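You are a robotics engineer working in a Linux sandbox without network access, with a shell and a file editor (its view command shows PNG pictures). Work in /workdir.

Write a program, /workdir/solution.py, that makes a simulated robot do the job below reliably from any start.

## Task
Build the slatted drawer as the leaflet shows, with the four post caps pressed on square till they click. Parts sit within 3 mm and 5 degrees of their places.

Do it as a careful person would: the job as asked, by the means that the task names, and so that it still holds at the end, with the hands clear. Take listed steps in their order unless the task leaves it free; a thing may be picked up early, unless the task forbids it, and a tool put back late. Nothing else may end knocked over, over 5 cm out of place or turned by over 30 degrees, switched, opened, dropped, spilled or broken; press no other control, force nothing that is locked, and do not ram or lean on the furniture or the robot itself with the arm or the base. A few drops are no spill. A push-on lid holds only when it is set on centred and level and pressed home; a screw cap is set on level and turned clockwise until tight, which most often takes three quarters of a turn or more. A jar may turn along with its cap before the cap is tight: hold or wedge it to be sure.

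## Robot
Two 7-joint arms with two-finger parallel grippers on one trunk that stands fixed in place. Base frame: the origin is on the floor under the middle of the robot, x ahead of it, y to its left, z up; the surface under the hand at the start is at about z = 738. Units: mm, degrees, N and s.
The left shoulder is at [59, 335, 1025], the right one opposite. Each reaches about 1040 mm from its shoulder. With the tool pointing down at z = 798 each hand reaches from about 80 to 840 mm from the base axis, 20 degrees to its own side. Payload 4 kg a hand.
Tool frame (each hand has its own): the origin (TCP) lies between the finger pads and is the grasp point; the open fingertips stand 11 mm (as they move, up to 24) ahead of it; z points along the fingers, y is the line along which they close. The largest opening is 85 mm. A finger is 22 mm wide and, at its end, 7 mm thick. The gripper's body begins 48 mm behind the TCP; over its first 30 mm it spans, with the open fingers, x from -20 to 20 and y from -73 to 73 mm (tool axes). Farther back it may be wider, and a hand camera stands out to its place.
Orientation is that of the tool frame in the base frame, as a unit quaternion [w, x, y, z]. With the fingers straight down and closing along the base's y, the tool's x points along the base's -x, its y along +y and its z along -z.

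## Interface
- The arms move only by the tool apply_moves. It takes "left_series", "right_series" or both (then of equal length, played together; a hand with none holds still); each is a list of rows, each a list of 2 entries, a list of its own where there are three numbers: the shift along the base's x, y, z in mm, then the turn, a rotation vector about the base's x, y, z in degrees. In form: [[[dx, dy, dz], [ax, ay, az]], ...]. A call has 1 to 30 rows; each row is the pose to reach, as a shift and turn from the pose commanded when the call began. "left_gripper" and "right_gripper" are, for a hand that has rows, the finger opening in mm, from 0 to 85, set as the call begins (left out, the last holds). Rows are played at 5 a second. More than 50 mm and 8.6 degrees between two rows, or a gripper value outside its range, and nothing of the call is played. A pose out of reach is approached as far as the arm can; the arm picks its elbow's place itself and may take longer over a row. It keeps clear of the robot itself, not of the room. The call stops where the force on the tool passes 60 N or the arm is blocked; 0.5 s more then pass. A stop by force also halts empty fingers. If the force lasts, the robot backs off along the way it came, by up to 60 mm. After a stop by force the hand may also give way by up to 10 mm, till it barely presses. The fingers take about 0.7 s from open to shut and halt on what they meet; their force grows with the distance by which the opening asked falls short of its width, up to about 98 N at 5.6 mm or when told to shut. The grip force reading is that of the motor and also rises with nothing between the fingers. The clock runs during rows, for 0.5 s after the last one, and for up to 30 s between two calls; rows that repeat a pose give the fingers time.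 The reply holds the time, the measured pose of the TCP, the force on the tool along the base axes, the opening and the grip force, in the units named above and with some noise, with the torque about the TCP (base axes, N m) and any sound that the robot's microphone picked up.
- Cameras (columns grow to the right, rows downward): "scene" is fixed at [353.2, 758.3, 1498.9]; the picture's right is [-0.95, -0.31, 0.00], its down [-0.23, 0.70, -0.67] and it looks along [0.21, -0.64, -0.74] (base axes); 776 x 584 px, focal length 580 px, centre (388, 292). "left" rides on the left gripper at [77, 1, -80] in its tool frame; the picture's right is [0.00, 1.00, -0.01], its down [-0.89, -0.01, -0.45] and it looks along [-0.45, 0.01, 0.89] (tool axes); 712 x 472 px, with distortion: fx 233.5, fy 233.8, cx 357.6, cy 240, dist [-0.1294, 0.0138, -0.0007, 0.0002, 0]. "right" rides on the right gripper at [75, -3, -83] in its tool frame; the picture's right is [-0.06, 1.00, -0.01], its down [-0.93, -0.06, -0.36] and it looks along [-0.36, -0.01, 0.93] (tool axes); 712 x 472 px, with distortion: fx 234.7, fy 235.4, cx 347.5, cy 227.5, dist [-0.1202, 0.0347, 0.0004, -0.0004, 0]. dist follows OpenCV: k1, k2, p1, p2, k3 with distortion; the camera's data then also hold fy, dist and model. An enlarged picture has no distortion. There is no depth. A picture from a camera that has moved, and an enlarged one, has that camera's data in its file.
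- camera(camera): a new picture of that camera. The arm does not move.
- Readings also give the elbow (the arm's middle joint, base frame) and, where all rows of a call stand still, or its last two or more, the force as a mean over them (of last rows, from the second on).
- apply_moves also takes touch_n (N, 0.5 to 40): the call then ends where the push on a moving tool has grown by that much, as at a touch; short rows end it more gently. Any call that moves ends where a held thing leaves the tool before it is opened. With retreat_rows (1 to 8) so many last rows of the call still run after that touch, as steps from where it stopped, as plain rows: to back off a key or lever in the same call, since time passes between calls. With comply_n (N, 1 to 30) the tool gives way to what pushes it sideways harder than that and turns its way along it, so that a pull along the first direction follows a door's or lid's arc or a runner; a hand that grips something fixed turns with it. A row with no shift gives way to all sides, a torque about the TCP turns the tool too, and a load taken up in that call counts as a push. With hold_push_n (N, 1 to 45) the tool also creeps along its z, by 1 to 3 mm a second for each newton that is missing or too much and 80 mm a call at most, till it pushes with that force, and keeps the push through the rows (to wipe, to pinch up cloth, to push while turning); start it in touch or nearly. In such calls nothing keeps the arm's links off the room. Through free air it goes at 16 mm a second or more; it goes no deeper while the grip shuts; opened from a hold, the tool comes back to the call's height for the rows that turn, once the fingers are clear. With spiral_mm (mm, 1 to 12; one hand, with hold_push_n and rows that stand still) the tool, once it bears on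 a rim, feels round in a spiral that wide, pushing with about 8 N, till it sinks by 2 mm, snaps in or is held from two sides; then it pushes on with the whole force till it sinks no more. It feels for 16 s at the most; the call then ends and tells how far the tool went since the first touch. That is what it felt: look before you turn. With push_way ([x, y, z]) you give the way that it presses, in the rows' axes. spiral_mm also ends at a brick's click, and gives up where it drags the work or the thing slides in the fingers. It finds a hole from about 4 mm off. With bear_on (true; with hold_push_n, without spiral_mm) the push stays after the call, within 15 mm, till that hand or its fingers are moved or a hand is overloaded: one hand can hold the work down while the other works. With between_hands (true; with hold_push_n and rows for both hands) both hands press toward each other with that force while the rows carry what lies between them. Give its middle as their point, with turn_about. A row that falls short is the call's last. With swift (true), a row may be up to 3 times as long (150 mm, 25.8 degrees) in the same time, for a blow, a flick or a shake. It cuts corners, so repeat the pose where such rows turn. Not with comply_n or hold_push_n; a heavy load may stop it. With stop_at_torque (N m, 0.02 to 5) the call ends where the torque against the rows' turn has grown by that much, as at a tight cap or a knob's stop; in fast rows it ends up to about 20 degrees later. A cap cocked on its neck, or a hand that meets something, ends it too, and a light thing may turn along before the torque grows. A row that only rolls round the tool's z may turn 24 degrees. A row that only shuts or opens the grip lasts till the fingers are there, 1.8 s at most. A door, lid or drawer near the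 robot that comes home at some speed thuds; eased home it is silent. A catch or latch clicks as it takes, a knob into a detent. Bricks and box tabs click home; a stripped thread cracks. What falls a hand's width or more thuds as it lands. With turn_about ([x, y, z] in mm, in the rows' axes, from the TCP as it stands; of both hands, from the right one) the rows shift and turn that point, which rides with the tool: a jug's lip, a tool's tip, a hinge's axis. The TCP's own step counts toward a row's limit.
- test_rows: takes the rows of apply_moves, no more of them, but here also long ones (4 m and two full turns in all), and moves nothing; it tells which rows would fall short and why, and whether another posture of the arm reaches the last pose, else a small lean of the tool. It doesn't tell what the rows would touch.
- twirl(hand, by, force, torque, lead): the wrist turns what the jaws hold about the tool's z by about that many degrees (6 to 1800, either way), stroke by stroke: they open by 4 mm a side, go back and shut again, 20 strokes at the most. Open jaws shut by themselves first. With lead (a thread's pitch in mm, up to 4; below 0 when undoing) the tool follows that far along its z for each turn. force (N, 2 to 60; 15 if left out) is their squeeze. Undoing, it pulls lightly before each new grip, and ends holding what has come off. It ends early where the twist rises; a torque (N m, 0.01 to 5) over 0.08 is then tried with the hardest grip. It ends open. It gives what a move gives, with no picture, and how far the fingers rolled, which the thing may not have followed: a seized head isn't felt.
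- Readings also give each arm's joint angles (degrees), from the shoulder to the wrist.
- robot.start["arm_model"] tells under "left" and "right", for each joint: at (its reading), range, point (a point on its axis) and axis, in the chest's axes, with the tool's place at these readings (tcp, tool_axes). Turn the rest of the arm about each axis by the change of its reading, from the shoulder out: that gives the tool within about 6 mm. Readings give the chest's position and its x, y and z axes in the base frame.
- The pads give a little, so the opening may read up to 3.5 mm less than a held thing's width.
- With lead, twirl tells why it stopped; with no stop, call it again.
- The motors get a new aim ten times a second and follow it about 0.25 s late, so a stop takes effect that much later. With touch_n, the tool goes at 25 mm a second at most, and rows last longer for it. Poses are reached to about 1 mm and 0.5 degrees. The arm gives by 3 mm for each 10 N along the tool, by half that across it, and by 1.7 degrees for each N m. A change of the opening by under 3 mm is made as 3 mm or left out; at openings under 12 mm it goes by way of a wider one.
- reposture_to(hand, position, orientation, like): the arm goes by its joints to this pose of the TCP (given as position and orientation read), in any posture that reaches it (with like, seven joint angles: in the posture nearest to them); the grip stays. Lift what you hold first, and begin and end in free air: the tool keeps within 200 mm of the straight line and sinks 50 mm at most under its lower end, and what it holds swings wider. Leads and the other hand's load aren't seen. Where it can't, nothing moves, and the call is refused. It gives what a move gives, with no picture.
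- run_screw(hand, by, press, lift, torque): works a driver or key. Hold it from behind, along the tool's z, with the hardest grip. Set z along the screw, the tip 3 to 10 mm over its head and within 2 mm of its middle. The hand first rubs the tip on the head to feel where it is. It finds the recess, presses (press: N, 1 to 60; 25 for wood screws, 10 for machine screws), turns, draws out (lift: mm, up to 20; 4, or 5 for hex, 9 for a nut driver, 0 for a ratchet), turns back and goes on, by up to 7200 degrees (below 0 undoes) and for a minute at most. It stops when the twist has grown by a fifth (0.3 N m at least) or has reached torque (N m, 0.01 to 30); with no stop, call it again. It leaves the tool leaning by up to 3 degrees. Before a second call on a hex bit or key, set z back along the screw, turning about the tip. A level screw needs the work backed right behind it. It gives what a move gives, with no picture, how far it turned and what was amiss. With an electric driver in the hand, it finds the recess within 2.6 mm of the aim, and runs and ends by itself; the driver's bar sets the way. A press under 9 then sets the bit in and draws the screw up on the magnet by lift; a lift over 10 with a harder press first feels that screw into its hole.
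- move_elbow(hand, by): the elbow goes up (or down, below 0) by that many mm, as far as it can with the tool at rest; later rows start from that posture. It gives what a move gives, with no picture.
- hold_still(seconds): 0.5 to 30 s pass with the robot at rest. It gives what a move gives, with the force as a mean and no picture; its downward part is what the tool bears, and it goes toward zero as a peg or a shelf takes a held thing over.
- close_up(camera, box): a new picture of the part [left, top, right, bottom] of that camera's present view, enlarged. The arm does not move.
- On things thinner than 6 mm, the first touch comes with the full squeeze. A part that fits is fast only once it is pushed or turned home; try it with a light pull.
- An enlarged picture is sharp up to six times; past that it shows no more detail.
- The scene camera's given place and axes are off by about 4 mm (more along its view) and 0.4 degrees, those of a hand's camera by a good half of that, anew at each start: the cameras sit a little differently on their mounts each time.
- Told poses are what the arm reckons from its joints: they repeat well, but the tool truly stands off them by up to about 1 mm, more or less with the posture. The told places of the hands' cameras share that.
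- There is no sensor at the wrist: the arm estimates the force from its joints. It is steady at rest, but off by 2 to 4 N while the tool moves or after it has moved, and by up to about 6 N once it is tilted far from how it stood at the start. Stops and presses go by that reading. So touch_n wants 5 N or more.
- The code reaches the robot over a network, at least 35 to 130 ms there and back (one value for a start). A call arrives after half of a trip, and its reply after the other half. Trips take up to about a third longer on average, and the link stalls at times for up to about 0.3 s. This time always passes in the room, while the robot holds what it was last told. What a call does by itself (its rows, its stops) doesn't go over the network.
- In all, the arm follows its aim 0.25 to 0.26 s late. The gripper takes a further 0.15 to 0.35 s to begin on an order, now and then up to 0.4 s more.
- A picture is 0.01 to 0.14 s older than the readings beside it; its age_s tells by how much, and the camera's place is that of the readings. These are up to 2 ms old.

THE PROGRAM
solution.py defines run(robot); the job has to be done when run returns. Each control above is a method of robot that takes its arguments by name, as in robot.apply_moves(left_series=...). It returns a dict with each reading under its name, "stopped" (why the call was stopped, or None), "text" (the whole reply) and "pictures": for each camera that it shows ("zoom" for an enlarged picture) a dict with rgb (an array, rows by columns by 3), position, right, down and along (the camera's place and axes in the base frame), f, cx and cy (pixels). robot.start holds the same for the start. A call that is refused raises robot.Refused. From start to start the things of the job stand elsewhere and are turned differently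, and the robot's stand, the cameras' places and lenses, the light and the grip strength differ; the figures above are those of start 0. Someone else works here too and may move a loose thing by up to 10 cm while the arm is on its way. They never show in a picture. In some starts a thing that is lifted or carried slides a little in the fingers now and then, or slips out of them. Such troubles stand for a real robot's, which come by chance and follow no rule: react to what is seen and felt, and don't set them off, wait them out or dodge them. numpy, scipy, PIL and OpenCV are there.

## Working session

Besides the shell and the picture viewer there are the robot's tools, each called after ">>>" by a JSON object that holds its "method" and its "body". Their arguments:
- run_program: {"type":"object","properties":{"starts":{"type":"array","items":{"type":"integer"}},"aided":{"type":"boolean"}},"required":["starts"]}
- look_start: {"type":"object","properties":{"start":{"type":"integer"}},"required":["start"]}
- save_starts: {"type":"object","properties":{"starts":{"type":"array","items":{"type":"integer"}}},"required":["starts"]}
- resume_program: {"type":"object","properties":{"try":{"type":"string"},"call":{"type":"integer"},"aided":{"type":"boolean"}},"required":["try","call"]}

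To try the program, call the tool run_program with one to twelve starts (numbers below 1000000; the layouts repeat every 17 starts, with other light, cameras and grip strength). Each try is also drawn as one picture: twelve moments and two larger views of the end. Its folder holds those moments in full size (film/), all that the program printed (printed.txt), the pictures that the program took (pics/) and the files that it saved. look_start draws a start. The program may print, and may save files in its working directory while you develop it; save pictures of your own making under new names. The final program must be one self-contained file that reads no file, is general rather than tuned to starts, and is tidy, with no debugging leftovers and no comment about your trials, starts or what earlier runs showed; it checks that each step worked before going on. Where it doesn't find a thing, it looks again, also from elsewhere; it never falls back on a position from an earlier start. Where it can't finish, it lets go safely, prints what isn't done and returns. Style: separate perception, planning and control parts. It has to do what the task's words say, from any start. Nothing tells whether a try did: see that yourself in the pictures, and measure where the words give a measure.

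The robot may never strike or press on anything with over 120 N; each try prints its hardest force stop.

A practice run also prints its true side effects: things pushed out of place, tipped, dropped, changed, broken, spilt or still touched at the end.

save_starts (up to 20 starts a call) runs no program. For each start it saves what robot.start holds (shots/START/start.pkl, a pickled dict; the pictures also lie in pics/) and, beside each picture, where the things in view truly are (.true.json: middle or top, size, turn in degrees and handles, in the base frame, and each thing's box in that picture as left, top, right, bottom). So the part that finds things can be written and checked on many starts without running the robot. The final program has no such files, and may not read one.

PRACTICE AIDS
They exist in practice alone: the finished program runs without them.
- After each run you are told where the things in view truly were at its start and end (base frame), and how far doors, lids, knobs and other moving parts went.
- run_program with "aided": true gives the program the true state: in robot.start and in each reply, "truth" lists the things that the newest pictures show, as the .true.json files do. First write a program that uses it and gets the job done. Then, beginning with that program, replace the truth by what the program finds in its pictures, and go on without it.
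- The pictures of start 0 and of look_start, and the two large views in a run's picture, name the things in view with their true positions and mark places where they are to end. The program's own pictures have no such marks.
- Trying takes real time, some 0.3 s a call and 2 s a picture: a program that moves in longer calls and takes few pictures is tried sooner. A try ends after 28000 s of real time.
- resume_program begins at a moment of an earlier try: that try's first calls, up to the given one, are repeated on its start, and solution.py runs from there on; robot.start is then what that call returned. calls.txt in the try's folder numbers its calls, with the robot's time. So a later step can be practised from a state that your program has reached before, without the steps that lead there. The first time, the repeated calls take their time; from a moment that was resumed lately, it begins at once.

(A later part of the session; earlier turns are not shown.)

```bash
cd /workdir && wc -l src/*.py dev/*.py && cat dev/build.sh dev/sum.sh && cat src/a_geometry.py src/b_models.py
```

```text
   153 src/a_geometry.py
   220 src/b_models.py
   503 src/c_perception.py
   218 src/d_scene.py
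   310 src/e_planning.py
   150 src/f_control.py
   413 src/g_job.py
    59 dev/base0.py
    42 dev/col.py
    47 dev/collect.py
     7 dev/ed.py
    17 dev/lib.py
    11 dev/mont.py
    17 dev/names.py
    24 dev/reach.py
    35 dev/rect.py
    55 dev/replay.py
    22 dev/sheet.py
    11 dev/surveys.py
    25 dev/t1.py
    13 dev/t10.py
    17 dev/t11.py
    35 dev/t12.py
    25 dev/t13.py
    11 dev/t14.py
     9 dev/t15.py
    38 dev/t2.py
     9 dev/t3.py
    27 dev/t4.py
    13 dev/t5.py
    13 dev/t6.py
    15 dev/t7.py
    20 dev/t8.py
    20 dev/t9.py
    72 dev/tail.py
     9 dev/v1.py
    21 dev/v2.py
    37 dev/x1.py
    20 dev/x2.py
    19 dev/x3.py
  2782 total
#!/bin/bash
# build.sh -> final solution.py ; build.sh dev [extra] -> with the development harness
cd /workdir
if [ "$1" = dev ]; then cat src/*.py dev/tail.py ${2:+dev/$2.py} > solution.py; else cat src/*.py | grep -v '^ *DEBUG(' > solution.py; fi
python3 dev/names.py; python3 -c "compile(open('solution.py').read(),'solution.py','exec')" && wc -l solution.py
#!/bin/bash
for r in /workdir/runs/$1*; do echo "== ${r##*/} snaps $(grep -c 'heard: snap' $r/log.txt) $(grep END $r/log.txt | cut -c16-)"; grep -E "TROUBLE|!|side view|Error|REFUSED|HANDOVER" $r/log.txt | grep -vE "heard: snap$|reposture_to $" | sed -E 's/side view \[[^]]*\]/side view/; s/; the commanded.*//' | cut -c1-150; done
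"""Builds the slatted drawer: four posts, two rings of slats, the divider and four caps.

Sections: geometry, models, perception, planning, control, and the job itself.
Lengths are in mm, angles in degrees, forces in N; poses are 4x4 matrices in the base frame.
"""
import itertools
import re
from collections import Counter
from contextlib import suppress
from dataclasses import dataclass, field, replace

import cv2
import numpy as np
from scipy.optimize import linear_sum_assignment
from scipy.spatial.transform import Rotation

# ======================================================================================
# Geometry
# ======================================================================================

X, Y, Z = np.eye(3)
FINGERS_DOWN = np.diag([1.0, -1.0, -1.0])
CORNER_SIGNS = np.array(list(itertools.product((-1, 1), repeat=3)))


def turn(vector):
    return Rotation.from_rotvec(vector, degrees=True).as_matrix()


def turn_vector(rotation):
    return Rotation.from_matrix(rotation).as_rotvec(degrees=True)


def frame(origin=(0, 0, 0), rotation=None):
    pose = np.eye(4)
    pose[:3, 3] = origin
    if rotation is not None:
        pose[:3, :3] = rotation
    return pose


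def upright(x, y, z, yaw=0.0):
    return frame((x, y, z), turn(yaw * Z))


def inverse(pose):
    return frame(-pose[:3, :3].T @ pose[:3, 3], pose[:3, :3].T)


def carry(pose, points):
    return np.asarray(points) @ pose[:3, :3].T + pose[:3, 3]


def shifted(pose, shift):
    return frame(pose[:3, 3] + shift, pose[:3, :3])


def raised(pose, height):
    return shifted(pose, height * Z)


def norm(vectors):
    return np.linalg.norm(vectors, axis=-1)


def unit(vectors):
    return vectors / np.maximum(norm(vectors), 1e-9)[..., None]


def wrap(angle, period=360.0):
    return (angle + period / 2) % period - period / 2


def heading(vector):
    return np.degrees(np.arctan2(vector[1], vector[0]))


def yaw_of(pose):
    return heading(pose[:3, 0])


def angle_between(a, b):
    return np.degrees(np.arctan2(norm(np.cross(a, b)), np.dot(a, b)))


def difference(a, b):
    """Distance and angle between two poses."""
    return norm(a[:3, 3] - b[:3, 3]), norm(turn_vector(a[:3, :3] @ b[:3, :3].T))


def blend(a, b, share):
    """The pose that lies `share` of the way from `a` to `b`."""
    return frame(a[:3, 3] + share * (b[:3, 3] - a[:3, 3]),
                 turn(share * turn_vector(b[:3, :3] @ a[:3, :3].T)) @ a[:3, :3])


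def subdivide(poses, shift, angle):
    """The same path in steps of at most `shift` and `angle`."""
    path = [poses[0]]
    for a, b in zip(poses, poses[1:]):
        count = max(1, int(np.ceil(max(np.divide(difference(a, b), (shift, angle))))))
        path += [blend(a, b, (k + 1) / count) for k in range(count)]
    return path


def lean_and_spin(rotation):
    """Splits a tool orientation into a lean off the vertical (a rotation vector) and a spin."""
    lean = unit(np.cross(-Z, rotation[:, 2])) * angle_between(-Z, rotation[:, 2])
    return lean, heading(turn(-lean) @ rotation[:, 0])


def tool_pose(origin, spin, lean=(0, 0, 0)):
    """A tool pose whose camera side points along `spin`, leant off the vertical by `lean`."""
    return frame(origin, turn(lean) @ turn(spin * Z) @ FINGERS_DOWN)


@dataclass
class Box:
    pose: np.ndarray
    half: np.ndarray

    @staticmethod
    def spanning(xs, ys, zs):
        limits = np.array([xs, ys, zs], float)
        return Box(frame(limits.mean(axis=1)), np.ptp(limits, axis=1) / 2)

    def placed(self, pose, scale=1.0):
        return Box(pose @ frame(self.pose[:3, 3] * scale, self.pose[:3, :3]), self.half * scale)

    def local(self, points):
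        return (points - self.pose[:3, 3]) @ self.pose[:3, :3]

    def distance(self, points):
        """Signed distance of points from the box's surface."""
        beyond = np.abs(self.local(points)) - self.half
        return norm(np.maximum(beyond, 0)) + np.minimum(beyond.max(axis=-1), 0)

    def hides(self, eye, points, margin=0.0):
        """Which of the sight lines from `eye` to `points` pass through the box."""
        start = self.local(eye)
        way = self.local(points) - start + 1e-9
        low, high = (-self.half - margin - start) / way, (self.half + margin - start) / way
        enter, leave = np.minimum(low, high).max(axis=-1), np.maximum(low, high).min(axis=-1)
        return (enter < leave) & (enter < 1) & (leave > 0)

    def corners(self):
        return carry(self.pose, CORNER_SIGNS * self.half)

    def outline(self, spacing):
        """Points along the box's twelve edges."""
        ticks = [np.linspace(-h, h, int(np.ceil(2 * h / spacing)) + 1) for h in self.half]
        grid = np.stack(np.meshgrid(*ticks), axis=-1).reshape(-1, 3)
        return carry(self.pose, grid[np.isclose(np.abs(grid), self.half).sum(axis=1) >= 2])


# ======================================================================================
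# Models: the kit at its nominal size (a start scales all of it by one factor), the gripper
# ======================================================================================

BOTTOM, POST, LONG, SHORT, DIVIDER, CAP = (
    "drawer bottom", "corner post", "long slat", "short slat", "divider", "post cap")
LEAFLET, HOLDER, LONG_RACK, SHORT_RACK = "leaflet", "post holder", "long rack", "short rack"
KIT = {POST: 4, DIVIDER: 1, LONG: 4, SHORT: 4, CAP: 4}
BOARDS = (LONG, SHORT, DIVIDER)
FIXTURE_FOR = {POST: HOLDER, LONG: LONG_RACK, SHORT: SHORT_RACK, DIVIDER: SHORT_RACK}

PLATE = 18.0                # thickness of the bottom and of the post holder
SOCKET = (116.0, 71.0)      # a socket's middle, from the bottom's middle
POST_HEIGHT, TENON, STUD = 92.1, 12.5, 8.0
SLAT_HEIGHT, EAR = 45.15, 4.0
DIVIDER_HEIGHT, TAB = 76.0, 11.0
CAP_HEIGHT = 14.0
RACK_FLOOR, RACK_HEIGHT, RACK_PITCH = 16.0, 28.0, 34.0
HOLDER_FLOOR, HOLDER_PITCH = 6.0, 58.0
LEAFLET_SLOPE = 60.0
REST_HEIGHT = {POST: HOLDER_FLOOR + TENON, DIVIDER: RACK_FLOOR + TAB, LONG: RACK_FLOOR - EAR,
               SHORT: RACK_FLOOR - EAR, CAP: 0.0}      # of a part's origin, as the kit is laid out


@dataclass
class Edge:
    """A convex edge between two faces, rounded with `radius`."""
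    start: np.ndarray
    end: np.ndarray
    normals: tuple
    radius: float


@dataclass
class Shape:
    material: str
    boxes: list
    edges: list = field(default_factory=list)
    symmetry: float = 180.0     # the smallest turn about z that leaves the shape as it is


def rectangle(half_x, half_y, x=0.0, y=0.0):
    return [(x + i * half_x, y + j * half_y) for i, j in ((1, -1), (1, 1), (-1, 1), (-1, -1))]


def rim_edges(outline, level, facing, radius, axes=np.eye(3)):
    """The edges round a flat face, given by its anticlockwise outline (clockwise for a hole)."""
    corners = [np.array([*corner, level]) @ axes for corner in outline]
    return [Edge(a, b, (facing * axes[2], unit(np.cross(b - a, axes[2]))), radius)
            for a, b in zip(corners, corners[1:] + corners[:1])]


def prism_edges(outline, low, high, radius, axes=np.eye(3)):
    under = rim_edges(outline, low, -1, radius, axes)
    over = rim_edges(outline, high, 1, radius, axes)
    sides = [(under[i - 1].normals[1], under[i].normals[1]) for i in range(len(outline))]
    return under + over + [Edge(a.start, b.start, normals, radius)
                           for a, b, normals in zip(under, over, sides)
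                           if np.cross(*normals) @ axes[2] > 0]


def block_shape(material, half_x, half_y, low, high, radius=1.0, symmetry=180.0):
    return Shape(material, [Box.spanning((-half_x, half_x), (-half_y, half_y), (low, high))],
                 prism_edges(rectangle(half_x, half_y), low, high, radius), symmetry)


def board_shape(material, right_half, blocks):
    """An 8 mm board in the x-z plane, from the right half of its outline, bottom to top."""
    outline = right_half + [(-x, z) for x, z in reversed(right_half)]
    return Shape(material, [Box.spanning(xs, (-4, 4), zs) for xs, zs in blocks],
                 prism_edges(outline, -4, 4, 1.0, np.array([X, Z, -Y])))


def slat_shape(length):
    end, neck, top = length / 2, length / 2 - 14, SLAT_HEIGHT
    return board_shape(
        "wood", [(neck, EAR), (neck, 0), (end, 0), (end, top), (neck, top), (neck, top - EAR)],
        [((-end, end), (EAR, top - EAR)), ((neck, end), (0, top)), ((-end, -neck), (0, top))])


def post_shape():
    """Stands on its shoulder at z = 0, with grooves toward +x and +y."""
    side, floor, lip, tall = 13, 6, 4.4, (0, POST_HEIGHT)
    outline = [(side, -side), (side, -lip), (floor, -lip), (floor, lip), (side, lip), (side, side),
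               (lip, side), (lip, floor), (-lip, floor), (-lip, side), (-side, side), (-side, -side)]
    blocks = [((-side, floor), (-side, floor), tall), ((-side, side), (-side, -lip), tall),
              ((-side, -lip), (-side, side), tall), ((lip, side), (lip, side), tall),
              ((-4, 4), (-4, 4), (0, POST_HEIGHT + STUD)), ((-7, 7), (-7, 7), (-TENON, 0))]
    return Shape("red", [Box.spanning(*block) for block in blocks],
                 prism_edges(outline, *tall, 0.9), 360.0)


def bottom_shape():
    """Its top face is at z = 0; the holes show at the foot of their 1 mm chamfers."""
    holes = [rectangle(7.25, 7.25, x, y) for x, y in rectangle(*SOCKET)] + [rectangle(4.3, 40.3)]
    edges = prism_edges(rectangle(130, 85), -PLATE, 0, 1.0)
    for hole in holes:
        edges += rim_edges(hole[::-1], -1, 1, 0.0)
    return Shape("wood", [Box.spanning((-130, 130), (-85, 85), (-PLATE, -1))], edges)


SHAPES = {
    BOTTOM: bottom_shape(),
    POST: post_shape(),
    LONG: slat_shape(216.6),
    SHORT: slat_shape(126.6),
    DIVIDER: board_shape("green", [(40, -TAB), (40, 0), (64.6, 0), (64.6, DIVIDER_HEIGHT)],
                         [((-64.6, 64.6), (0, DIVIDER_HEIGHT)), ((-40, 40), (-TAB, 10))]),
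    CAP: block_shape("black", 15, 15, 0, CAP_HEIGHT, 2.0, 90.0),
    HOLDER: block_shape("wood", 115, 35, 0, PLATE),
    LONG_RACK: block_shape("brown", 37, 2 * RACK_PITCH, 0, RACK_HEIGHT),
    SHORT_RACK: block_shape("brown", 37, 2.5 * RACK_PITCH, 0, RACK_HEIGHT),
    LEAFLET: Shape("white", [Box.spanning((0, 305), (-205, 205), (-120, 0))],
                   rim_edges(rectangle(150, 205, 150), 0, 1, 0.0), 360.0),
}


@dataclass(eq=False)
class Body:
    """A thing at a pose; `spot` is the place in another body where it stands, if any."""
    kind: str
    pose: np.ndarray
    scale: float
    spot: object = None

    @property
    def base(self):
        return self.spot.base if self.spot else None

    @property
    def shape(self):
        return SHAPES[self.kind]

    def at(self, pose):
        return Body(self.kind, pose, self.scale)

    def boxes(self):
        return [box.placed(self.pose, self.scale) for box in self.shape.boxes]

    def bounds(self):
        low = np.min([box.pose[:3, 3] - box.half for box in self.shape.boxes], axis=0)
        high = np.max([box.pose[:3, 3] + box.half for box in self.shape.boxes], axis=0)
        return Box.spanning(*zip(low, high)).placed(self.pose, self.scale)

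    def middle(self):
        return self.bounds().pose[:3, 3]

    def foot(self):
        return self.bounds().corners()[:, 2].min()

    def top(self):
        return self.bounds().corners()[:, 2].max()


@dataclass(eq=False)
class Spot:
    """A place for a part, in the frame of `base`; the last `depth` mm of the way are a fit."""
    kind: str
    base: Body
    local: np.ndarray
    depth: float

    @property
    def pose(self):
        if self.base is None:
            return self.local
        return self.base.pose @ frame(self.local[:3, 3] * self.base.scale, self.local[:3, :3])

    def turns(self, step):
        return [Spot(self.kind, self.base, self.local @ upright(0, 0, 0, yaw), self.depth)
                for yaw in np.arange(0, 360, step)]


def building_steps(bottom):
    """The leaflet's steps, each a list of the seats that it fills."""
    x, y = SOCKET
    corners = [(-x, -y, 0), (x, -y, 90), (x, y, 180), (-x, y, 270)]
    sides = [(LONG, 0, -y, 0), (LONG, 0, y, 0), (SHORT, -x, 0, 90), (SHORT, x, 0, 90)]
    return [[Spot(POST, bottom, upright(x, y, 0, yaw), TENON) for x, y, yaw in corners],
            *([Spot(kind, bottom, upright(x, y, z, yaw), POST_HEIGHT - z) for kind, x, y, yaw in sides]
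              for z in (0, SLAT_HEIGHT)),
            [Spot(DIVIDER, bottom, upright(0, 0, 0, 90), 2 * SLAT_HEIGHT + TAB)],
            [Spot(CAP, bottom, upright(x, y, POST_HEIGHT), STUD) for x, y, _ in corners]]


def slots_of(fixture, kind):
    """The places in the holder or in a rack where a part can stand."""
    if fixture.kind == HOLDER:
        places = [(HOLDER_PITCH * (i - 1.5), 0) for i in range(4)]
    else:
        count = 4 if fixture.kind == LONG_RACK else 5
        places = [(0, RACK_PITCH * (i - (count - 1) / 2)) for i in range(count)]
    return [Spot(kind, fixture, upright(x, y, REST_HEIGHT[kind]), TENON) for x, y in places]


def fingertip(gap):
    """How far the fingertips stand ahead of the TCP at an opening."""
    return 24 - 13 * (np.clip(gap, 0, 85) / 85) ** 2.7


def finger_boxes(gap):
    """Pads, fingers, links and palm in the tool frame."""
    tip, inner = fingertip(gap), gap / 2
    one_side = [(11, (inner, inner + 5), (tip - 38, tip)),
                (8, (inner, inner + 11.5), (tip - 38, tip - 5)),
                (19, (inner, inner + 32), (tip - 58, tip - 37)),
                (20, (min(inner, 7), max(inner + 31, 55)), (-55, tip - 55))]
    return [Box.spanning((-x, x), side * np.array(ys), zs)
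            for x, ys, zs in one_side for side in (1, -1)]


HOUSING_BOXES = [Box.spanning((-20, 20), (-40, 40), (-60, -48)),        # palm
                 Box.spanning((-20, 20), (-72, 72), (-100, -56)),       # knuckles
                 Box.spanning((-38, 38), (-42, 42), (-170, -100)),      # motor
                 Box.spanning((-56, -30), (-17, 17), (-120, -78)),      # connector
                 Box.spanning((62, 106), (-18, 18), (-120, -76)),       # camera
                 Box.spanning((30, 80), (-47, 47), (-162, -138)),       # wrist module
                 Box.spanning((-55, 55), (-55, 55), (-360, -170))]      # wrist
```

```bash
cd /workdir && cat src/c_perception.py
```

```text
# ======================================================================================
# Perception
# ======================================================================================

TABLE_AREA = ((170, -780), (1010, 840))
MAP_CELL = 2.0


def ramp(value, zero, one):
    return np.clip((value - zero) / (one - zero), 0, 1)


def likeness(rgb, material):
    """How much colours look like a material, from 0 to 1, whatever the exposure."""
    log = np.log(rgb + 5)
    red, yellow = log[..., 0] - log[..., 1], log[..., 1] - log[..., 2]
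    if material == "wood":
        return ramp(yellow, 0.15, 0.3) * ramp(red, -0.15, 0) * ramp(yellow - red, -0.12, 0.05)
    if material == "red":
        return ramp(red, 0.06, 0.22) * ramp(red + yellow, 0.15, 0.35) * ramp(1.5 * red - yellow, -0.7, -0.05)
    if material == "brown":
        return ramp(red + yellow, 0.25, 0.5)
    if material == "green":
        return ramp(red, -0.1, -0.3) * ramp(yellow, 0.02, 0.15)
    if material == "drab":
        return ramp(red, 0.42, 0.28) * ramp(yellow, 0.5, 0.33)
    if material == "black":
        return ramp(red + yellow, -0.2, -0.05) * likeness(rgb, "drab")
    if material == "table":
        return ramp(red + yellow, 0.3, 0.1) * ramp(yellow, 0.25, 0.1)
    return ramp(red + yellow, -0.15, -0.02) * ramp(red + yellow, 0.6, 0.4)


def camera_pose(picture):
    axes = np.column_stack([picture[name] for name in ("right", "down", "along")])
    return frame(picture["position"], Rotation.from_matrix(axes).as_matrix())


@dataclass(eq=False)
class Mount:
    """How a hand's camera really sits, relative to the place that is told."""
    correction: np.ndarray = field(default_factory=lambda: np.eye(4))


class View:
    """An undistorted picture from a hand's camera; `blinds` are the robot's parts in its way."""

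    def __init__(self, picture, mount, blinds):
        self.rgb = cv2.GaussianBlur(np.asarray(picture["rgb"], np.float32), (0, 0), 0.6)
        self.told = camera_pose(picture)
        self.focal = picture["f"]
        self.centre = np.array([picture["cx"], picture["cy"]]) - 0.5
        self.size = np.array(self.rgb.shape[1::-1])
        self.mount, self.blinds = mount, blinds
        self._free = None

    @property
    def pose(self):
        return self.told @ self.mount.correction

    def pixels(self, points, pose=None):
        local = carry(inverse(self.pose if pose is None else pose), points)
        depth = np.maximum(local[..., 2:], 1e-3)
        return np.clip(self.centre + self.focal * local[..., :2] / depth, -9e3, 9e3)

    def colours(self, pixels):
        return cv2.remap(self.rgb, pixels.astype(np.float32), None, cv2.INTER_LINEAR,
                         borderMode=cv2.BORDER_REPLICATE)

    def shows(self, points, screens, pose=None):
        """Which points are in the picture and hidden neither by the robot nor by `screens`."""
        pose = self.pose if pose is None else pose
        pixels = self.pixels(points, pose)
        seen = np.all((pixels > 4) & (pixels < self.size - 5), axis=-1)
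        for box in self.blinds:
            seen[seen] = ~box.hides(pose[:3, 3], points[seen], 1.0)
        for box in screens:
            seen[seen] = ~box.hides(pose[:3, 3], points[seen], -0.3)
        return seen

    def free(self, pixels):
        """1 where pixels show the room, fading to 0 at the fingers and the picture's border."""
        if self._free is None:
            grid = np.stack(np.meshgrid(*(np.arange(0, n, 8) for n in self.size)), axis=-1)
            rays = np.dstack([(grid - self.centre) / self.focal, np.ones(grid.shape[:2])])
            seen = self.shows(carry(self.pose, 400 * rays), []).astype(np.float32)
            self._free = cv2.erode(seen, np.ones((3, 3)))
        return cv2.remap(self._free, (pixels / 8).astype(np.float32), None, cv2.INTER_LINEAR)


# ---- Fitting models to the edges in pictures -----------------------------------------

def edge_points(bodies, spacing):
    """Points along the bodies' edges: place, direction, face normals, radius, length, material."""
    rows, materials = [], []
    for body in bodies:
        rotation = body.pose[:3, :3]
        for edge in body.shape.edges:
            length = norm(edge.end - edge.start) - 3
            count = int(np.ceil(length / spacing))
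            way = unit(edge.end - edge.start)
            places = edge.start + np.outer(1.5 + (np.arange(count) + 0.5) * length / count, way)
            rest = [*rotation @ way, *rotation @ edge.normals[0], *rotation @ edge.normals[1],
                    edge.radius, length / count]
            rows.append(np.hstack([carry(body.pose, places * body.scale), np.tile(rest, (count, 1))]))
            materials += [body.shape.material] * count
    return np.vstack(rows), np.array(materials)


def edge_profiles(view, pose, samples, screens, taps):
    """Scans a picture across the visible model edges, at the offsets `taps`.

    Returns, for each sample: its place, the direction of the scan, the length of edge that it
    stands for, the size of a pixel there, and the edge strength at each tap.
    """
    rows, materials = samples
    eye = pose[:3, 3]
    sight = unit(eye - rows[:, :3])
    facing = np.stack([(rows[:, 6:9] * sight).sum(1), (rows[:, 9:12] * sight).sum(1)])
    keep = (facing.max(0) > 0.03) & (norm(np.cross(rows[:, 3:6], sight)) > 0.12)
    keep[keep] = view.shows(rows[keep, :3], screens, pose)
    if keep.sum() < 4:
        return None
    rows, materials, sight = rows[keep], materials[keep], sight[keep]
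    crease = facing.min(0)[keep] > 0.03
    along, corner, radius = rows[:, 3:6], rows[:, 6:9] + rows[:, 9:12], rows[:, 12:13]
    across = np.cross(along, sight)
    length = rows[:, 13] * norm(across) * np.where(crease & (radius[:, 0] > 0), 0.35, 1)
    across = unit(across) * np.where((across * corner).sum(1) < 0, -1, 1)[:, None]
    places = rows[:, :3] + radius * (np.where(crease[:, None], unit(corner), across) - corner)

    pixel = 1 / norm(view.pixels(places + across, pose) - view.pixels(places, pose))
    scan = places[:, None] + taps[:, None] * across[:, None]
    stride = along[:, None] * np.clip(2 * pixel, 0.5, 1.2)[:, None, None]
    rgb = sum(view.colours(view.pixels(scan + k * stride, pose)) for k in (-1, 0, 1)) / 3
    step = taps[1] - taps[0]
    blur = max(np.median(pixel), 0.22) / step
    rgb = cv2.GaussianBlur(rgb, (0, 1), 0.7 * blur)
    level = cv2.GaussianBlur(rgb.mean(axis=2), (0, 1), 8 * blur) + 20
    contrast = norm(np.gradient(rgb, axis=1)) * 2 * blur / level
    inside = np.roll(rgb, int(np.ceil(2 * blur)), axis=1)
    for material in set(materials):
        own = materials == material
        like = cv2.GaussianBlur(likeness(inside[own], material), (0, 1), 2 * blur)
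        contrast[own] *= ramp(like, -0.08, 0.45)
    return places, across, length, pixel, contrast / (contrast + 0.2)


@dataclass
class Scan:
    """Edge strengths across model edges, and how the unknowns shift those edges."""
    slopes: np.ndarray
    length: np.ndarray
    pixel: np.ndarray
    strength: np.ndarray
    taps: np.ndarray

    def best_on_grid(self, reach):
        """The shift and turn, within `reach`, that lays most of the model on edges."""
        lever = np.percentile(np.abs(self.slopes[:, :6]), 95, axis=0)
        stride = max(1.0, np.median(self.pixel))
        ticks = [np.linspace(-r, r, 2 * min(int(np.ceil(r * arm / stride)), 10) + 1)
                 for r, arm in zip(reach, lever)]
        grid = np.stack(np.meshgrid(*ticks), axis=-1).reshape(-1, 6)
        step = self.taps[1] - self.taps[0]
        some = np.unique(np.linspace(0, len(self.length) - 1, 500).astype(int))
        wide = cv2.dilate(self.strength[some], np.ones((1, int(stride / step) | 1)))
        wide = cv2.GaussianBlur(wide, (0, 1), 0.3 * stride / step)
        index = np.rint((grid @ self.slopes[some, :6].T - self.taps[0]) / step).astype(int)
        score = wide[np.arange(len(some)), np.clip(index, 0, len(self.taps) - 1)] @ self.length[some]
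        return grid[np.argmax(score * (1 - 0.02 * norm(grid / np.maximum(reach, 1e-6))))]

    def nearest_edges(self, expected, width):
        """Offset and strength of the likeliest edge near each sample's expected offset."""
        s, row = self.strength, np.arange(len(self.length))
        peaks = s[:, 1:-1] * ((s[:, 1:-1] >= s[:, :-2]) & (s[:, 1:-1] > s[:, 2:]))
        near = np.exp(-0.5 * ((self.taps[1:-1] - expected[:, None]) / width[:, None]) ** 2)
        k = np.argmax(peaks * near, axis=1) + 1
        bend = np.minimum(s[row, k - 1] - 2 * s[row, k] + s[row, k + 1], -1e-6)
        fine = np.clip(0.5 * (s[row, k - 1] - s[row, k + 1]) / bend, -0.5, 0.5)
        return self.taps[k] + fine * (self.taps[1] - self.taps[0]), peaks[row, k - 1]

    def solve(self, so_far, prior):
        """Robust least squares. Returns the unknowns' change and spread, and the edges' support."""
        change, tolerance = np.zeros(len(prior)), np.maximum(0.55, self.pixel)
        scaled = self.slopes * prior
        for widen in (2.5, 2.0, 1.5, 1.0, 1.0):
            expected = self.slopes @ change
            offset, strength = self.nearest_edges(expected, widen * tolerance)
            miss = np.abs(offset - expected) / (widen * tolerance)
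            weight = (ramp(strength, 0.1, 0.6) * np.clip(1 - (miss / 2) ** 2, 0, 1) ** 2
                      * self.length / 25 / (0.35 * tolerance) ** 2)
            spread = np.linalg.inv((scaled.T * weight) @ scaled + np.eye(len(prior)))
            change = prior * (spread @ ((scaled.T * weight) @ offset - so_far / prior))
        found = ramp(strength, 0.1, 0.3) * ramp(miss, 1.6, 0.8)
        supports = [np.average(found, weights=self.length * share + 1e-9)
                    for share in (1, self.slopes[:, 0] ** 2, self.slopes[:, 1] ** 2)]
        return change, prior * np.sqrt(np.diag(spread)), supports


@dataclass
class Fit:
    """`motion` takes the bodies to where they are seen.

    `support` is the share of their edges that was found, `firmness` the same share among the
    edges that pin down the less certain of x and y.
    """
    motion: np.ndarray
    growth: float = 1.0
    support: float = 0.0
    firmness: float = 0.0
    spread: np.ndarray = field(default_factory=lambda: np.full(6, np.inf))
    corrections: dict = field(default_factory=dict)

    @property
    def sound(self):
        return self.support > 0.5 and self.firmness > 0.35


def twist(values):
    return frame(values[:3], turn(values[3:6]))


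def twist_slopes(pose, places, across):
    """How far edges shift for each mm along and each degree about the axes of `pose`."""
    rotation = pose[:3, :3]
    return np.hstack([across @ rotation,
                      np.radians(np.cross(places - pose[:3, 3], across) @ rotation)])


def fit(bodies, views, sigma, reach=None, others=(), pivot=None, growth=0.0, mounts=()):
    """Moves `bodies`, as one, onto their edges in `views`.

    `sigma` is the doubt in their pose and `reach` the range that is searched, both as shifts
    and turns in the frame `pivot`. `others` may hide them. With `growth`, their size is fitted
    too, and so are the corrections of the cameras in `mounts`.
    """
    pivot = bodies[0].pose if pivot is None else pivot
    wobble = 0.4 if len(views) > 1 else 0.0
    prior = np.maximum(1e-6, [*sigma, growth, *([2.5] * 3 + [0.3] * 3) * len(mounts),
                              *[wobble] * (3 * len(views))])
    unknowns = np.zeros(len(prior))
    of_mount = {mount: slice(7 + 6 * i, 13 + 6 * i) for i, mount in enumerate(mounts)}
    first = 7 + 6 * len(mounts)
    of_view = [slice(first + 3 * i, first + 3 * i + 3) for i in range(len(views))]
    spacing = np.clip(max(norm(body.bounds().half) for body in bodies) / 25, 1.5, 6)
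    near = [box for other in others if norm(other.middle() - bodies[0].middle()) < 330
            for box in other.boxes()]

    def scan(span):
        motion = pivot @ twist(unknowns) @ inverse(pivot)
        moved = [Body(b.kind, motion @ b.pose, b.scale * (1 + unknowns[6])) for b in bodies]
        samples = edge_points(moved, spacing)
        screens = [box for body in moved for box in body.boxes()] + near
        step = np.clip(0.6 * min(norm(view.pose[:3, 3] - moved[0].middle()) / view.focal
                                 for view in views), max(0.15, span / 70), 0.7)
        taps, parts = np.arange(-span, span, step), []
        for view, own in zip(views, of_view):
            mount = of_mount.get(view.mount)
            pose = shifted(view.pose @ twist(unknowns[mount]) if mount else view.pose, unknowns[own])
            profiles = edge_profiles(view, pose, samples, screens, taps)
            if profiles:
                places, across = profiles[:2]
                slopes = np.zeros((len(places), len(prior)))
                slopes[:, :6] = twist_slopes(shifted(pivot, pivot[:3, :3] @ unknowns[:3]), places, across)
                slopes[:, 6] = ((places - moved[0].pose[:3, 3]) * across).sum(1)
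                slopes[:, own] = -across
                if mount:
                    slopes[:, mount] = -twist_slopes(pose, places, across)
                parts.append((slopes, *profiles[2:]))
        return Scan(*map(np.concatenate, zip(*parts)), taps) if parts else None

    if reach is not None:
        lever = max(norm(body.bounds().corners() - pivot[:3, 3]).max() for body in bodies)
        coarse = scan(4 + norm(reach[:3]) + lever * np.radians(norm(reach[3:])))
        if coarse:
            unknowns[:6] = coarse.best_on_grid(np.array(reach, float))
    for _ in range(4):
        fine = scan(7.0)
        if fine is None:
            return Fit(np.eye(4))
        change, spread, supports = fine.solve(unknowns, prior)
        unknowns += change
        if np.abs(fine.slopes @ change).max() < 0.7:
            break
    return Fit(pivot @ twist(unknowns) @ inverse(pivot), 1 + unknowns[6],
               supports[0], min(supports), spread[:6],
               {mount: mount.correction @ twist(unknowns[own]) for mount, own in of_mount.items()})


def fit_resting(bodies, views, others, shift=6.0, yaw=4.0, height=0.7, **options):
    """Fits bodies that can only have slid and turned on what they stand on."""
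    pivot = upright(*bodies[0].middle(), yaw_of(bodies[0].pose))
    return fit(bodies, views, (shift, shift, height, 0.1, 0.1, yaw),
               (shift, shift, height if height > 2 else 0, 0, 0, yaw), others, pivot, **options)


def slide_in_fingers(board, pads, views):
    """The motion by which a held board has sunk and swung about the `pads`, seen from the side."""
    pivot, guesses = frame(pads, board.pose[:3, :3]), []
    for swing in range(-40, 41, 8):
        start = frame(rotation=turn(swing * Y))
        guess = board.at(pivot @ start @ inverse(pivot) @ board.pose)
        result = fit([guess], views, (2, 2, 8, 1, 6, 1), (4, 0, 18, 0, 4, 0), (), pivot)
        guesses.append((result.support, inverse(pivot) @ result.motion @ pivot @ start))
    support, local = max(guesses, key=lambda guess: guess[0])
    DEBUG("  side view", np.round([guess[0] for guess in guesses], 2), TWIST(local))
    if support < 0.5:
        return np.eye(4)
    swing = turn_vector(local[:3, :3])[1]
    # What is left of the other shifts and turns is the two arms' disagreement.
    kept = frame(local[:3, 3] * (X + Z), turn(swing * Y)) if abs(swing) > 1.2 else frame(local[:3, 3] * Z)
    return pivot @ kept @ inverse(pivot)


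def groove_turn(post, views, others):
    """The quarter turn that lays the model's grooves on the notches in the post's top.

    Returns that turn and how clearly it beats the next best.
    """
    patch = np.array([(x, y, 0) for x in (-1.5, 0, 1.5) for y in (-2, 0, 2)])
    quarters = [turn(90 * k * Z) for k in range(4)]
    spots = np.array([(patch + (9.5, y, POST_HEIGHT)) @ q.T for y in (0, 9.3) for q in quarters])
    spots = carry(post.pose, spots * post.scale)
    stud = Box.spanning((-4.7, 4.7), (-4.7, 4.7), (POST_HEIGHT, POST_HEIGHT + STUD))
    screens = [stud.placed(post.pose, post.scale)] + [other.bounds() for other in others]
    total, weights = np.zeros(4), np.full(4, 1e-6)
    for view in views:
        seen = view.shows(spots, screens)
        if seen[4:].sum() >= len(patch):
            log = np.log(view.colours(view.pixels(spots)) + 10)
            unlike = np.minimum(norm(log[:4] - np.median(log[4:][seen[4:]], axis=0)), 1.0)
            sharp = (view.focal / norm(view.pose[:3, 3] - spots[0, 0])) ** 2
            total += sharp * (unlike * seen[:4]).sum(1)
            weights += sharp * seen[:4].sum(1)
    notch = (total + 0.4e-6) / weights
    pairs = notch + np.roll(notch, -1)
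    return 90 * np.argmax(pairs), np.diff(np.sort(pairs))[-1]


# ---- Finding things on the table -----------------------------------------------------

def plan_map(views, height, area, cue, tall=False):
    """A cue's value over the plane at `height`, from the views that look most steeply on it.

    The flanks of `tall` things look like their tops, so for those all views have to agree.
    """
    xs, ys = (np.arange(low, high, MAP_CELL) for low, high in zip(*area))
    cells = np.stack([*np.meshgrid(xs, ys, indexing="ij"), np.full((len(xs), len(ys)), height)], -1)
    total, weights, agreed = np.zeros(cells.shape[:2]), np.full(cells.shape[:2], 1e-6), 1.0
    for view in views:
        pixels, sight = view.pixels(cells), view.pose[:3, 3] - cells
        free, steep = view.free(pixels), sight[..., 2] ** 2 / (sight ** 2).sum(-1)
        if free.any():
            value = cue(view.colours(pixels), view)
            total += free * steep ** 5 * value
            weights += free * steep ** 5
            if tall:
                solid = cv2.morphologyEx(value, cv2.MORPH_CLOSE, np.ones((7, 7)))
                agreed *= 1 - 0.5 * free * ramp(steep, 0.15, 0.4) * (1 - solid)
    if tall:
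        agreed *= 0.3 + 0.7 * ramp(weights, 0, 0.1)
    return (agreed * total / weights).astype(np.float32), cells


def cue_for(material):
    """What tells a material from its surroundings on a plan map."""
    def cue(rgb, view):
        some = view.rgb[::6, ::6].reshape(-1, 3)
        table = some[(likeness(some, "table") > 0.9) & (some[:, 2] > 40)]
        ratio = np.log((rgb + 5) / (np.median(table if len(table) > 50 else some, axis=0) + 5))
        red, blue = ratio[..., 0], ratio[..., 2]
        if material == "black":
            return likeness(rgb, "drab") * (ramp(blue, 0.8, -1) + ramp(red - blue, 0, 0.6)) / 2
        if material == "white":
            return likeness(rgb, material) * ramp(red, 0.1, 0.45)
        if material == "wood":
            return likeness(rgb, material) * ramp(red, -0.4, 0.9)
        return likeness(rgb, material)
    return cue


def footprint_kernel(half, yaw):
    """Weighs a turned rectangle against a border along its sides and its ends."""
    slack = max(0.0, 0.25 * (half[1] - 30))
    border = 9 + 2 * slack
    count = int((norm(half) + border) / MAP_CELL) + 2
    cells = np.stack(np.meshgrid(*[np.arange(-count, count + 1) * MAP_CELL] * 2, indexing="ij"), -1)
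    beyond = np.abs(cells @ turn(yaw * Z)[:2, :2]) - half
    within = ramp(beyond, MAP_CELL / 2, -MAP_CELL / 2)
    beside = ramp(beyond, border + MAP_CELL, border) - ramp(beyond - slack, MAP_CELL / 2, -MAP_CELL / 2)
    zones = (within[..., 0] * within[..., 1], within[..., 0] * beside[..., 1],
             beside[..., 0] * within[..., 1])
    ends = 0.5 if half[0] < 2 * half[1] else 0.25
    return sum(share * zone / zone.sum() for share, zone in zip((1, ends - 1, -ends), zones))


def footprint_peaks(values, cells, half, count, allowed=True):
    """The likeliest places and yaws of a rectangle on a plan map, best first."""
    period = 90 if np.isclose(*half) else 180
    yaws = np.arange(0, period, np.clip(np.degrees(max(3.5, half[1] / 12) / half[0]), 2, 10))
    best, best_yaw = np.full(values.shape, -np.inf, np.float32), np.zeros(values.shape)
    for yaw in yaws:
        score = cv2.filter2D(values, -1, footprint_kernel(half, yaw).astype(np.float32),
                             borderType=cv2.BORDER_REPLICATE)
        best_yaw[score > best] = yaw
        best = np.maximum(best, score)
    best = np.where(allowed, best, -np.inf)
    for _ in range(count):
        at = np.unravel_index(np.argmax(best), best.shape)
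        if best[at] < 0.08:
            return
        yield cells[at], best_yaw[at]
        local = (cells - cells[at])[..., :2] @ turn(best_yaw[at] * Z)[:2, :2]
        best[np.all(np.abs(local) < half + 8, axis=-1)] = -np.inf


def within(outline, places):
    """How far places lie inside a convex, anticlockwise outline."""
    sides = unit(np.roll(outline, -1, axis=0) - outline)
    inward = np.column_stack([-sides[:, 1], sides[:, 0]])
    return (places[..., :2] @ inward.T - (outline * inward).sum(1)).min(axis=-1)


def find_table(views, height, inside):
    """The outline of the table top that surrounds the place `inside`."""
    values, cells = plan_map(views, height, TABLE_AREA, lambda rgb, view: likeness(rgb, "table"))
    solid = cv2.morphologyEx(np.uint8(cv2.blur(values, (7, 7)) > 0.5), cv2.MORPH_OPEN, np.ones((11, 11)))
    labels = cv2.connectedComponents(solid)[1]
    around = np.unique(labels[(norm(cells[..., :2] - inside[:2]) < 300) & (labels > 0)])
    if not len(around):
        return np.array(rectangle(*np.ptp(TABLE_AREA, axis=0) / 2, *np.mean(TABLE_AREA, axis=0)))
    return cv2.convexHull(np.float32(cells[np.isin(labels, around)][:, :2]))[:, 0]


def find(model, views, known, count, outline):
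    """Finds up to `count` bodies that stand as `model` does within `outline`, besides the `known`."""
    half = model.bounds().half[:2]
    crest = {POST: STUD, LONG: EAR, SHORT: EAR}.get(model.kind, 0) * model.scale
    values, cells = plan_map(views, model.top() - crest, TABLE_AREA, cue_for(model.shape.material),
                             model.kind in (POST, DIVIDER))
    allowed = within(outline, cells) > 0
    for other in known:
        allowed &= other.bounds().distance(cells - 2 * Z) > 3
    least, plenty = (0.68, 0.8) if model.kind == CAP else (0.55, 0.68)
    found = {}
    for place, yaw in footprint_peaks(values, cells, half, 30 if model.kind == CAP else 2 * count + 10, allowed):
        for flip in (0, 90, 180, 270) if model.kind == POST else (0,):
            body = model.at(upright(*place[:2], 0, yaw + flip) @ model.pose)
            rivals = [other for other in found if other.bounds().distance(body.middle()) < 10]
            others = [other for other in (*known, *found) if other not in rivals]
            result = fit_resting([body], views, others, 6, min(25, 350 / half[0]))
            merit = result.support - 0.15 * result.spread[:2].max()
            DEBUG("find", model.kind, np.round(place), round(yaw + flip), round(result.support, 2), round(result.firmness, 2), np.round(result.spread[:2], 1))
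            if merit > max([least] + [found[other] for other in rivals]):
                found = {other: found[other] for other in found if other not in rivals}
                found[body.at(result.motion @ body.pose)] = merit
        if sum(merit > plenty for merit in found.values()) >= count:
            break
    return sorted(found, key=found.get, reverse=True)[:count]


def find_bottom(views, table, scale, height_doubt, growth):
    """Finds the drawer bottom; its height and size are fitted within the given doubts."""
    values, cells = plan_map(views, table + PLATE * scale, TABLE_AREA,
                             lambda rgb, view: likeness(rgb, "wood"))
    best, best_support = None, 0.45
    for place, yaw in footprint_peaks(values, cells, scale * np.array([130, 85]), 3):
        for size in np.unique(scale + growth * np.array([-1, -0.5, 0, 0.5, 1])):
            body = Body(BOTTOM, upright(*place, yaw), size)
            result = fit_resting([body], views, (), 12, 3, height_doubt, growth=growth)
            if result.support > best_support:
                best = Body(BOTTOM, result.motion @ body.pose, size * result.growth)
                best_support = result.support
        if best_support > 0.6:
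            break
    return best


def find_leaflet(views, table):
    """Finds the leaflet by its lower edge, where white paper meets the table."""
    values, cells = plan_map(views, table + 3, ((500, -600), (1200, 700)), cue_for("white"))
    ticks = np.arange(-125, 126) * MAP_CELL
    grid = np.stack(np.meshgrid(ticks, ticks, indexing="ij"), -1)
    guesses = []
    for yaw in range(-45, 46, 3):
        back, aside = np.moveaxis(grid @ turn(yaw * Z)[:2, :2], -1, 0)
        paper = (back > 0) & (back < 14) & (np.abs(aside) < 195)
        before = (back < 0) & (back > -14) & (np.abs(aside) < 195)
        beside = (back > 0) & (back < 14) & (np.abs(np.abs(aside) - 230) < 15)
        kernel = paper / paper.sum() - 0.7 * before / before.sum() - 0.3 * beside / beside.sum()
        score = cv2.filter2D(values, -1, kernel.astype(np.float32), borderType=cv2.BORDER_REPLICATE)
        at = np.unravel_index(np.argmax(score), score.shape)
        guesses.append((score[at], upright(*cells[at], yaw)))
    score, pose = max(guesses, key=lambda guess: guess[0])
    pose = pose @ frame(rotation=turn(-LEAFLET_SLOPE * Y))
    fits = [(fit([Body(LEAFLET, pose, size)], views, (6, 20, 6, 2, 3, 2), (3, 20, 3, 0, 0, 0), growth=0.02), size)
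            for size in (0.94, 0.97, 1.0, 1.03, 1.06)]
    result, size = max(fits, key=lambda pair: pair[0].support)
    DEBUG("leaflet", round(float(score), 2), np.round([f.support for f, _ in fits], 2), round(size * result.growth, 2), round(angle_between((result.motion @ pose)[:3, 2], Z), 1))
    return Body(LEAFLET, result.motion @ pose, size * result.growth) if score > 0.3 else None
```

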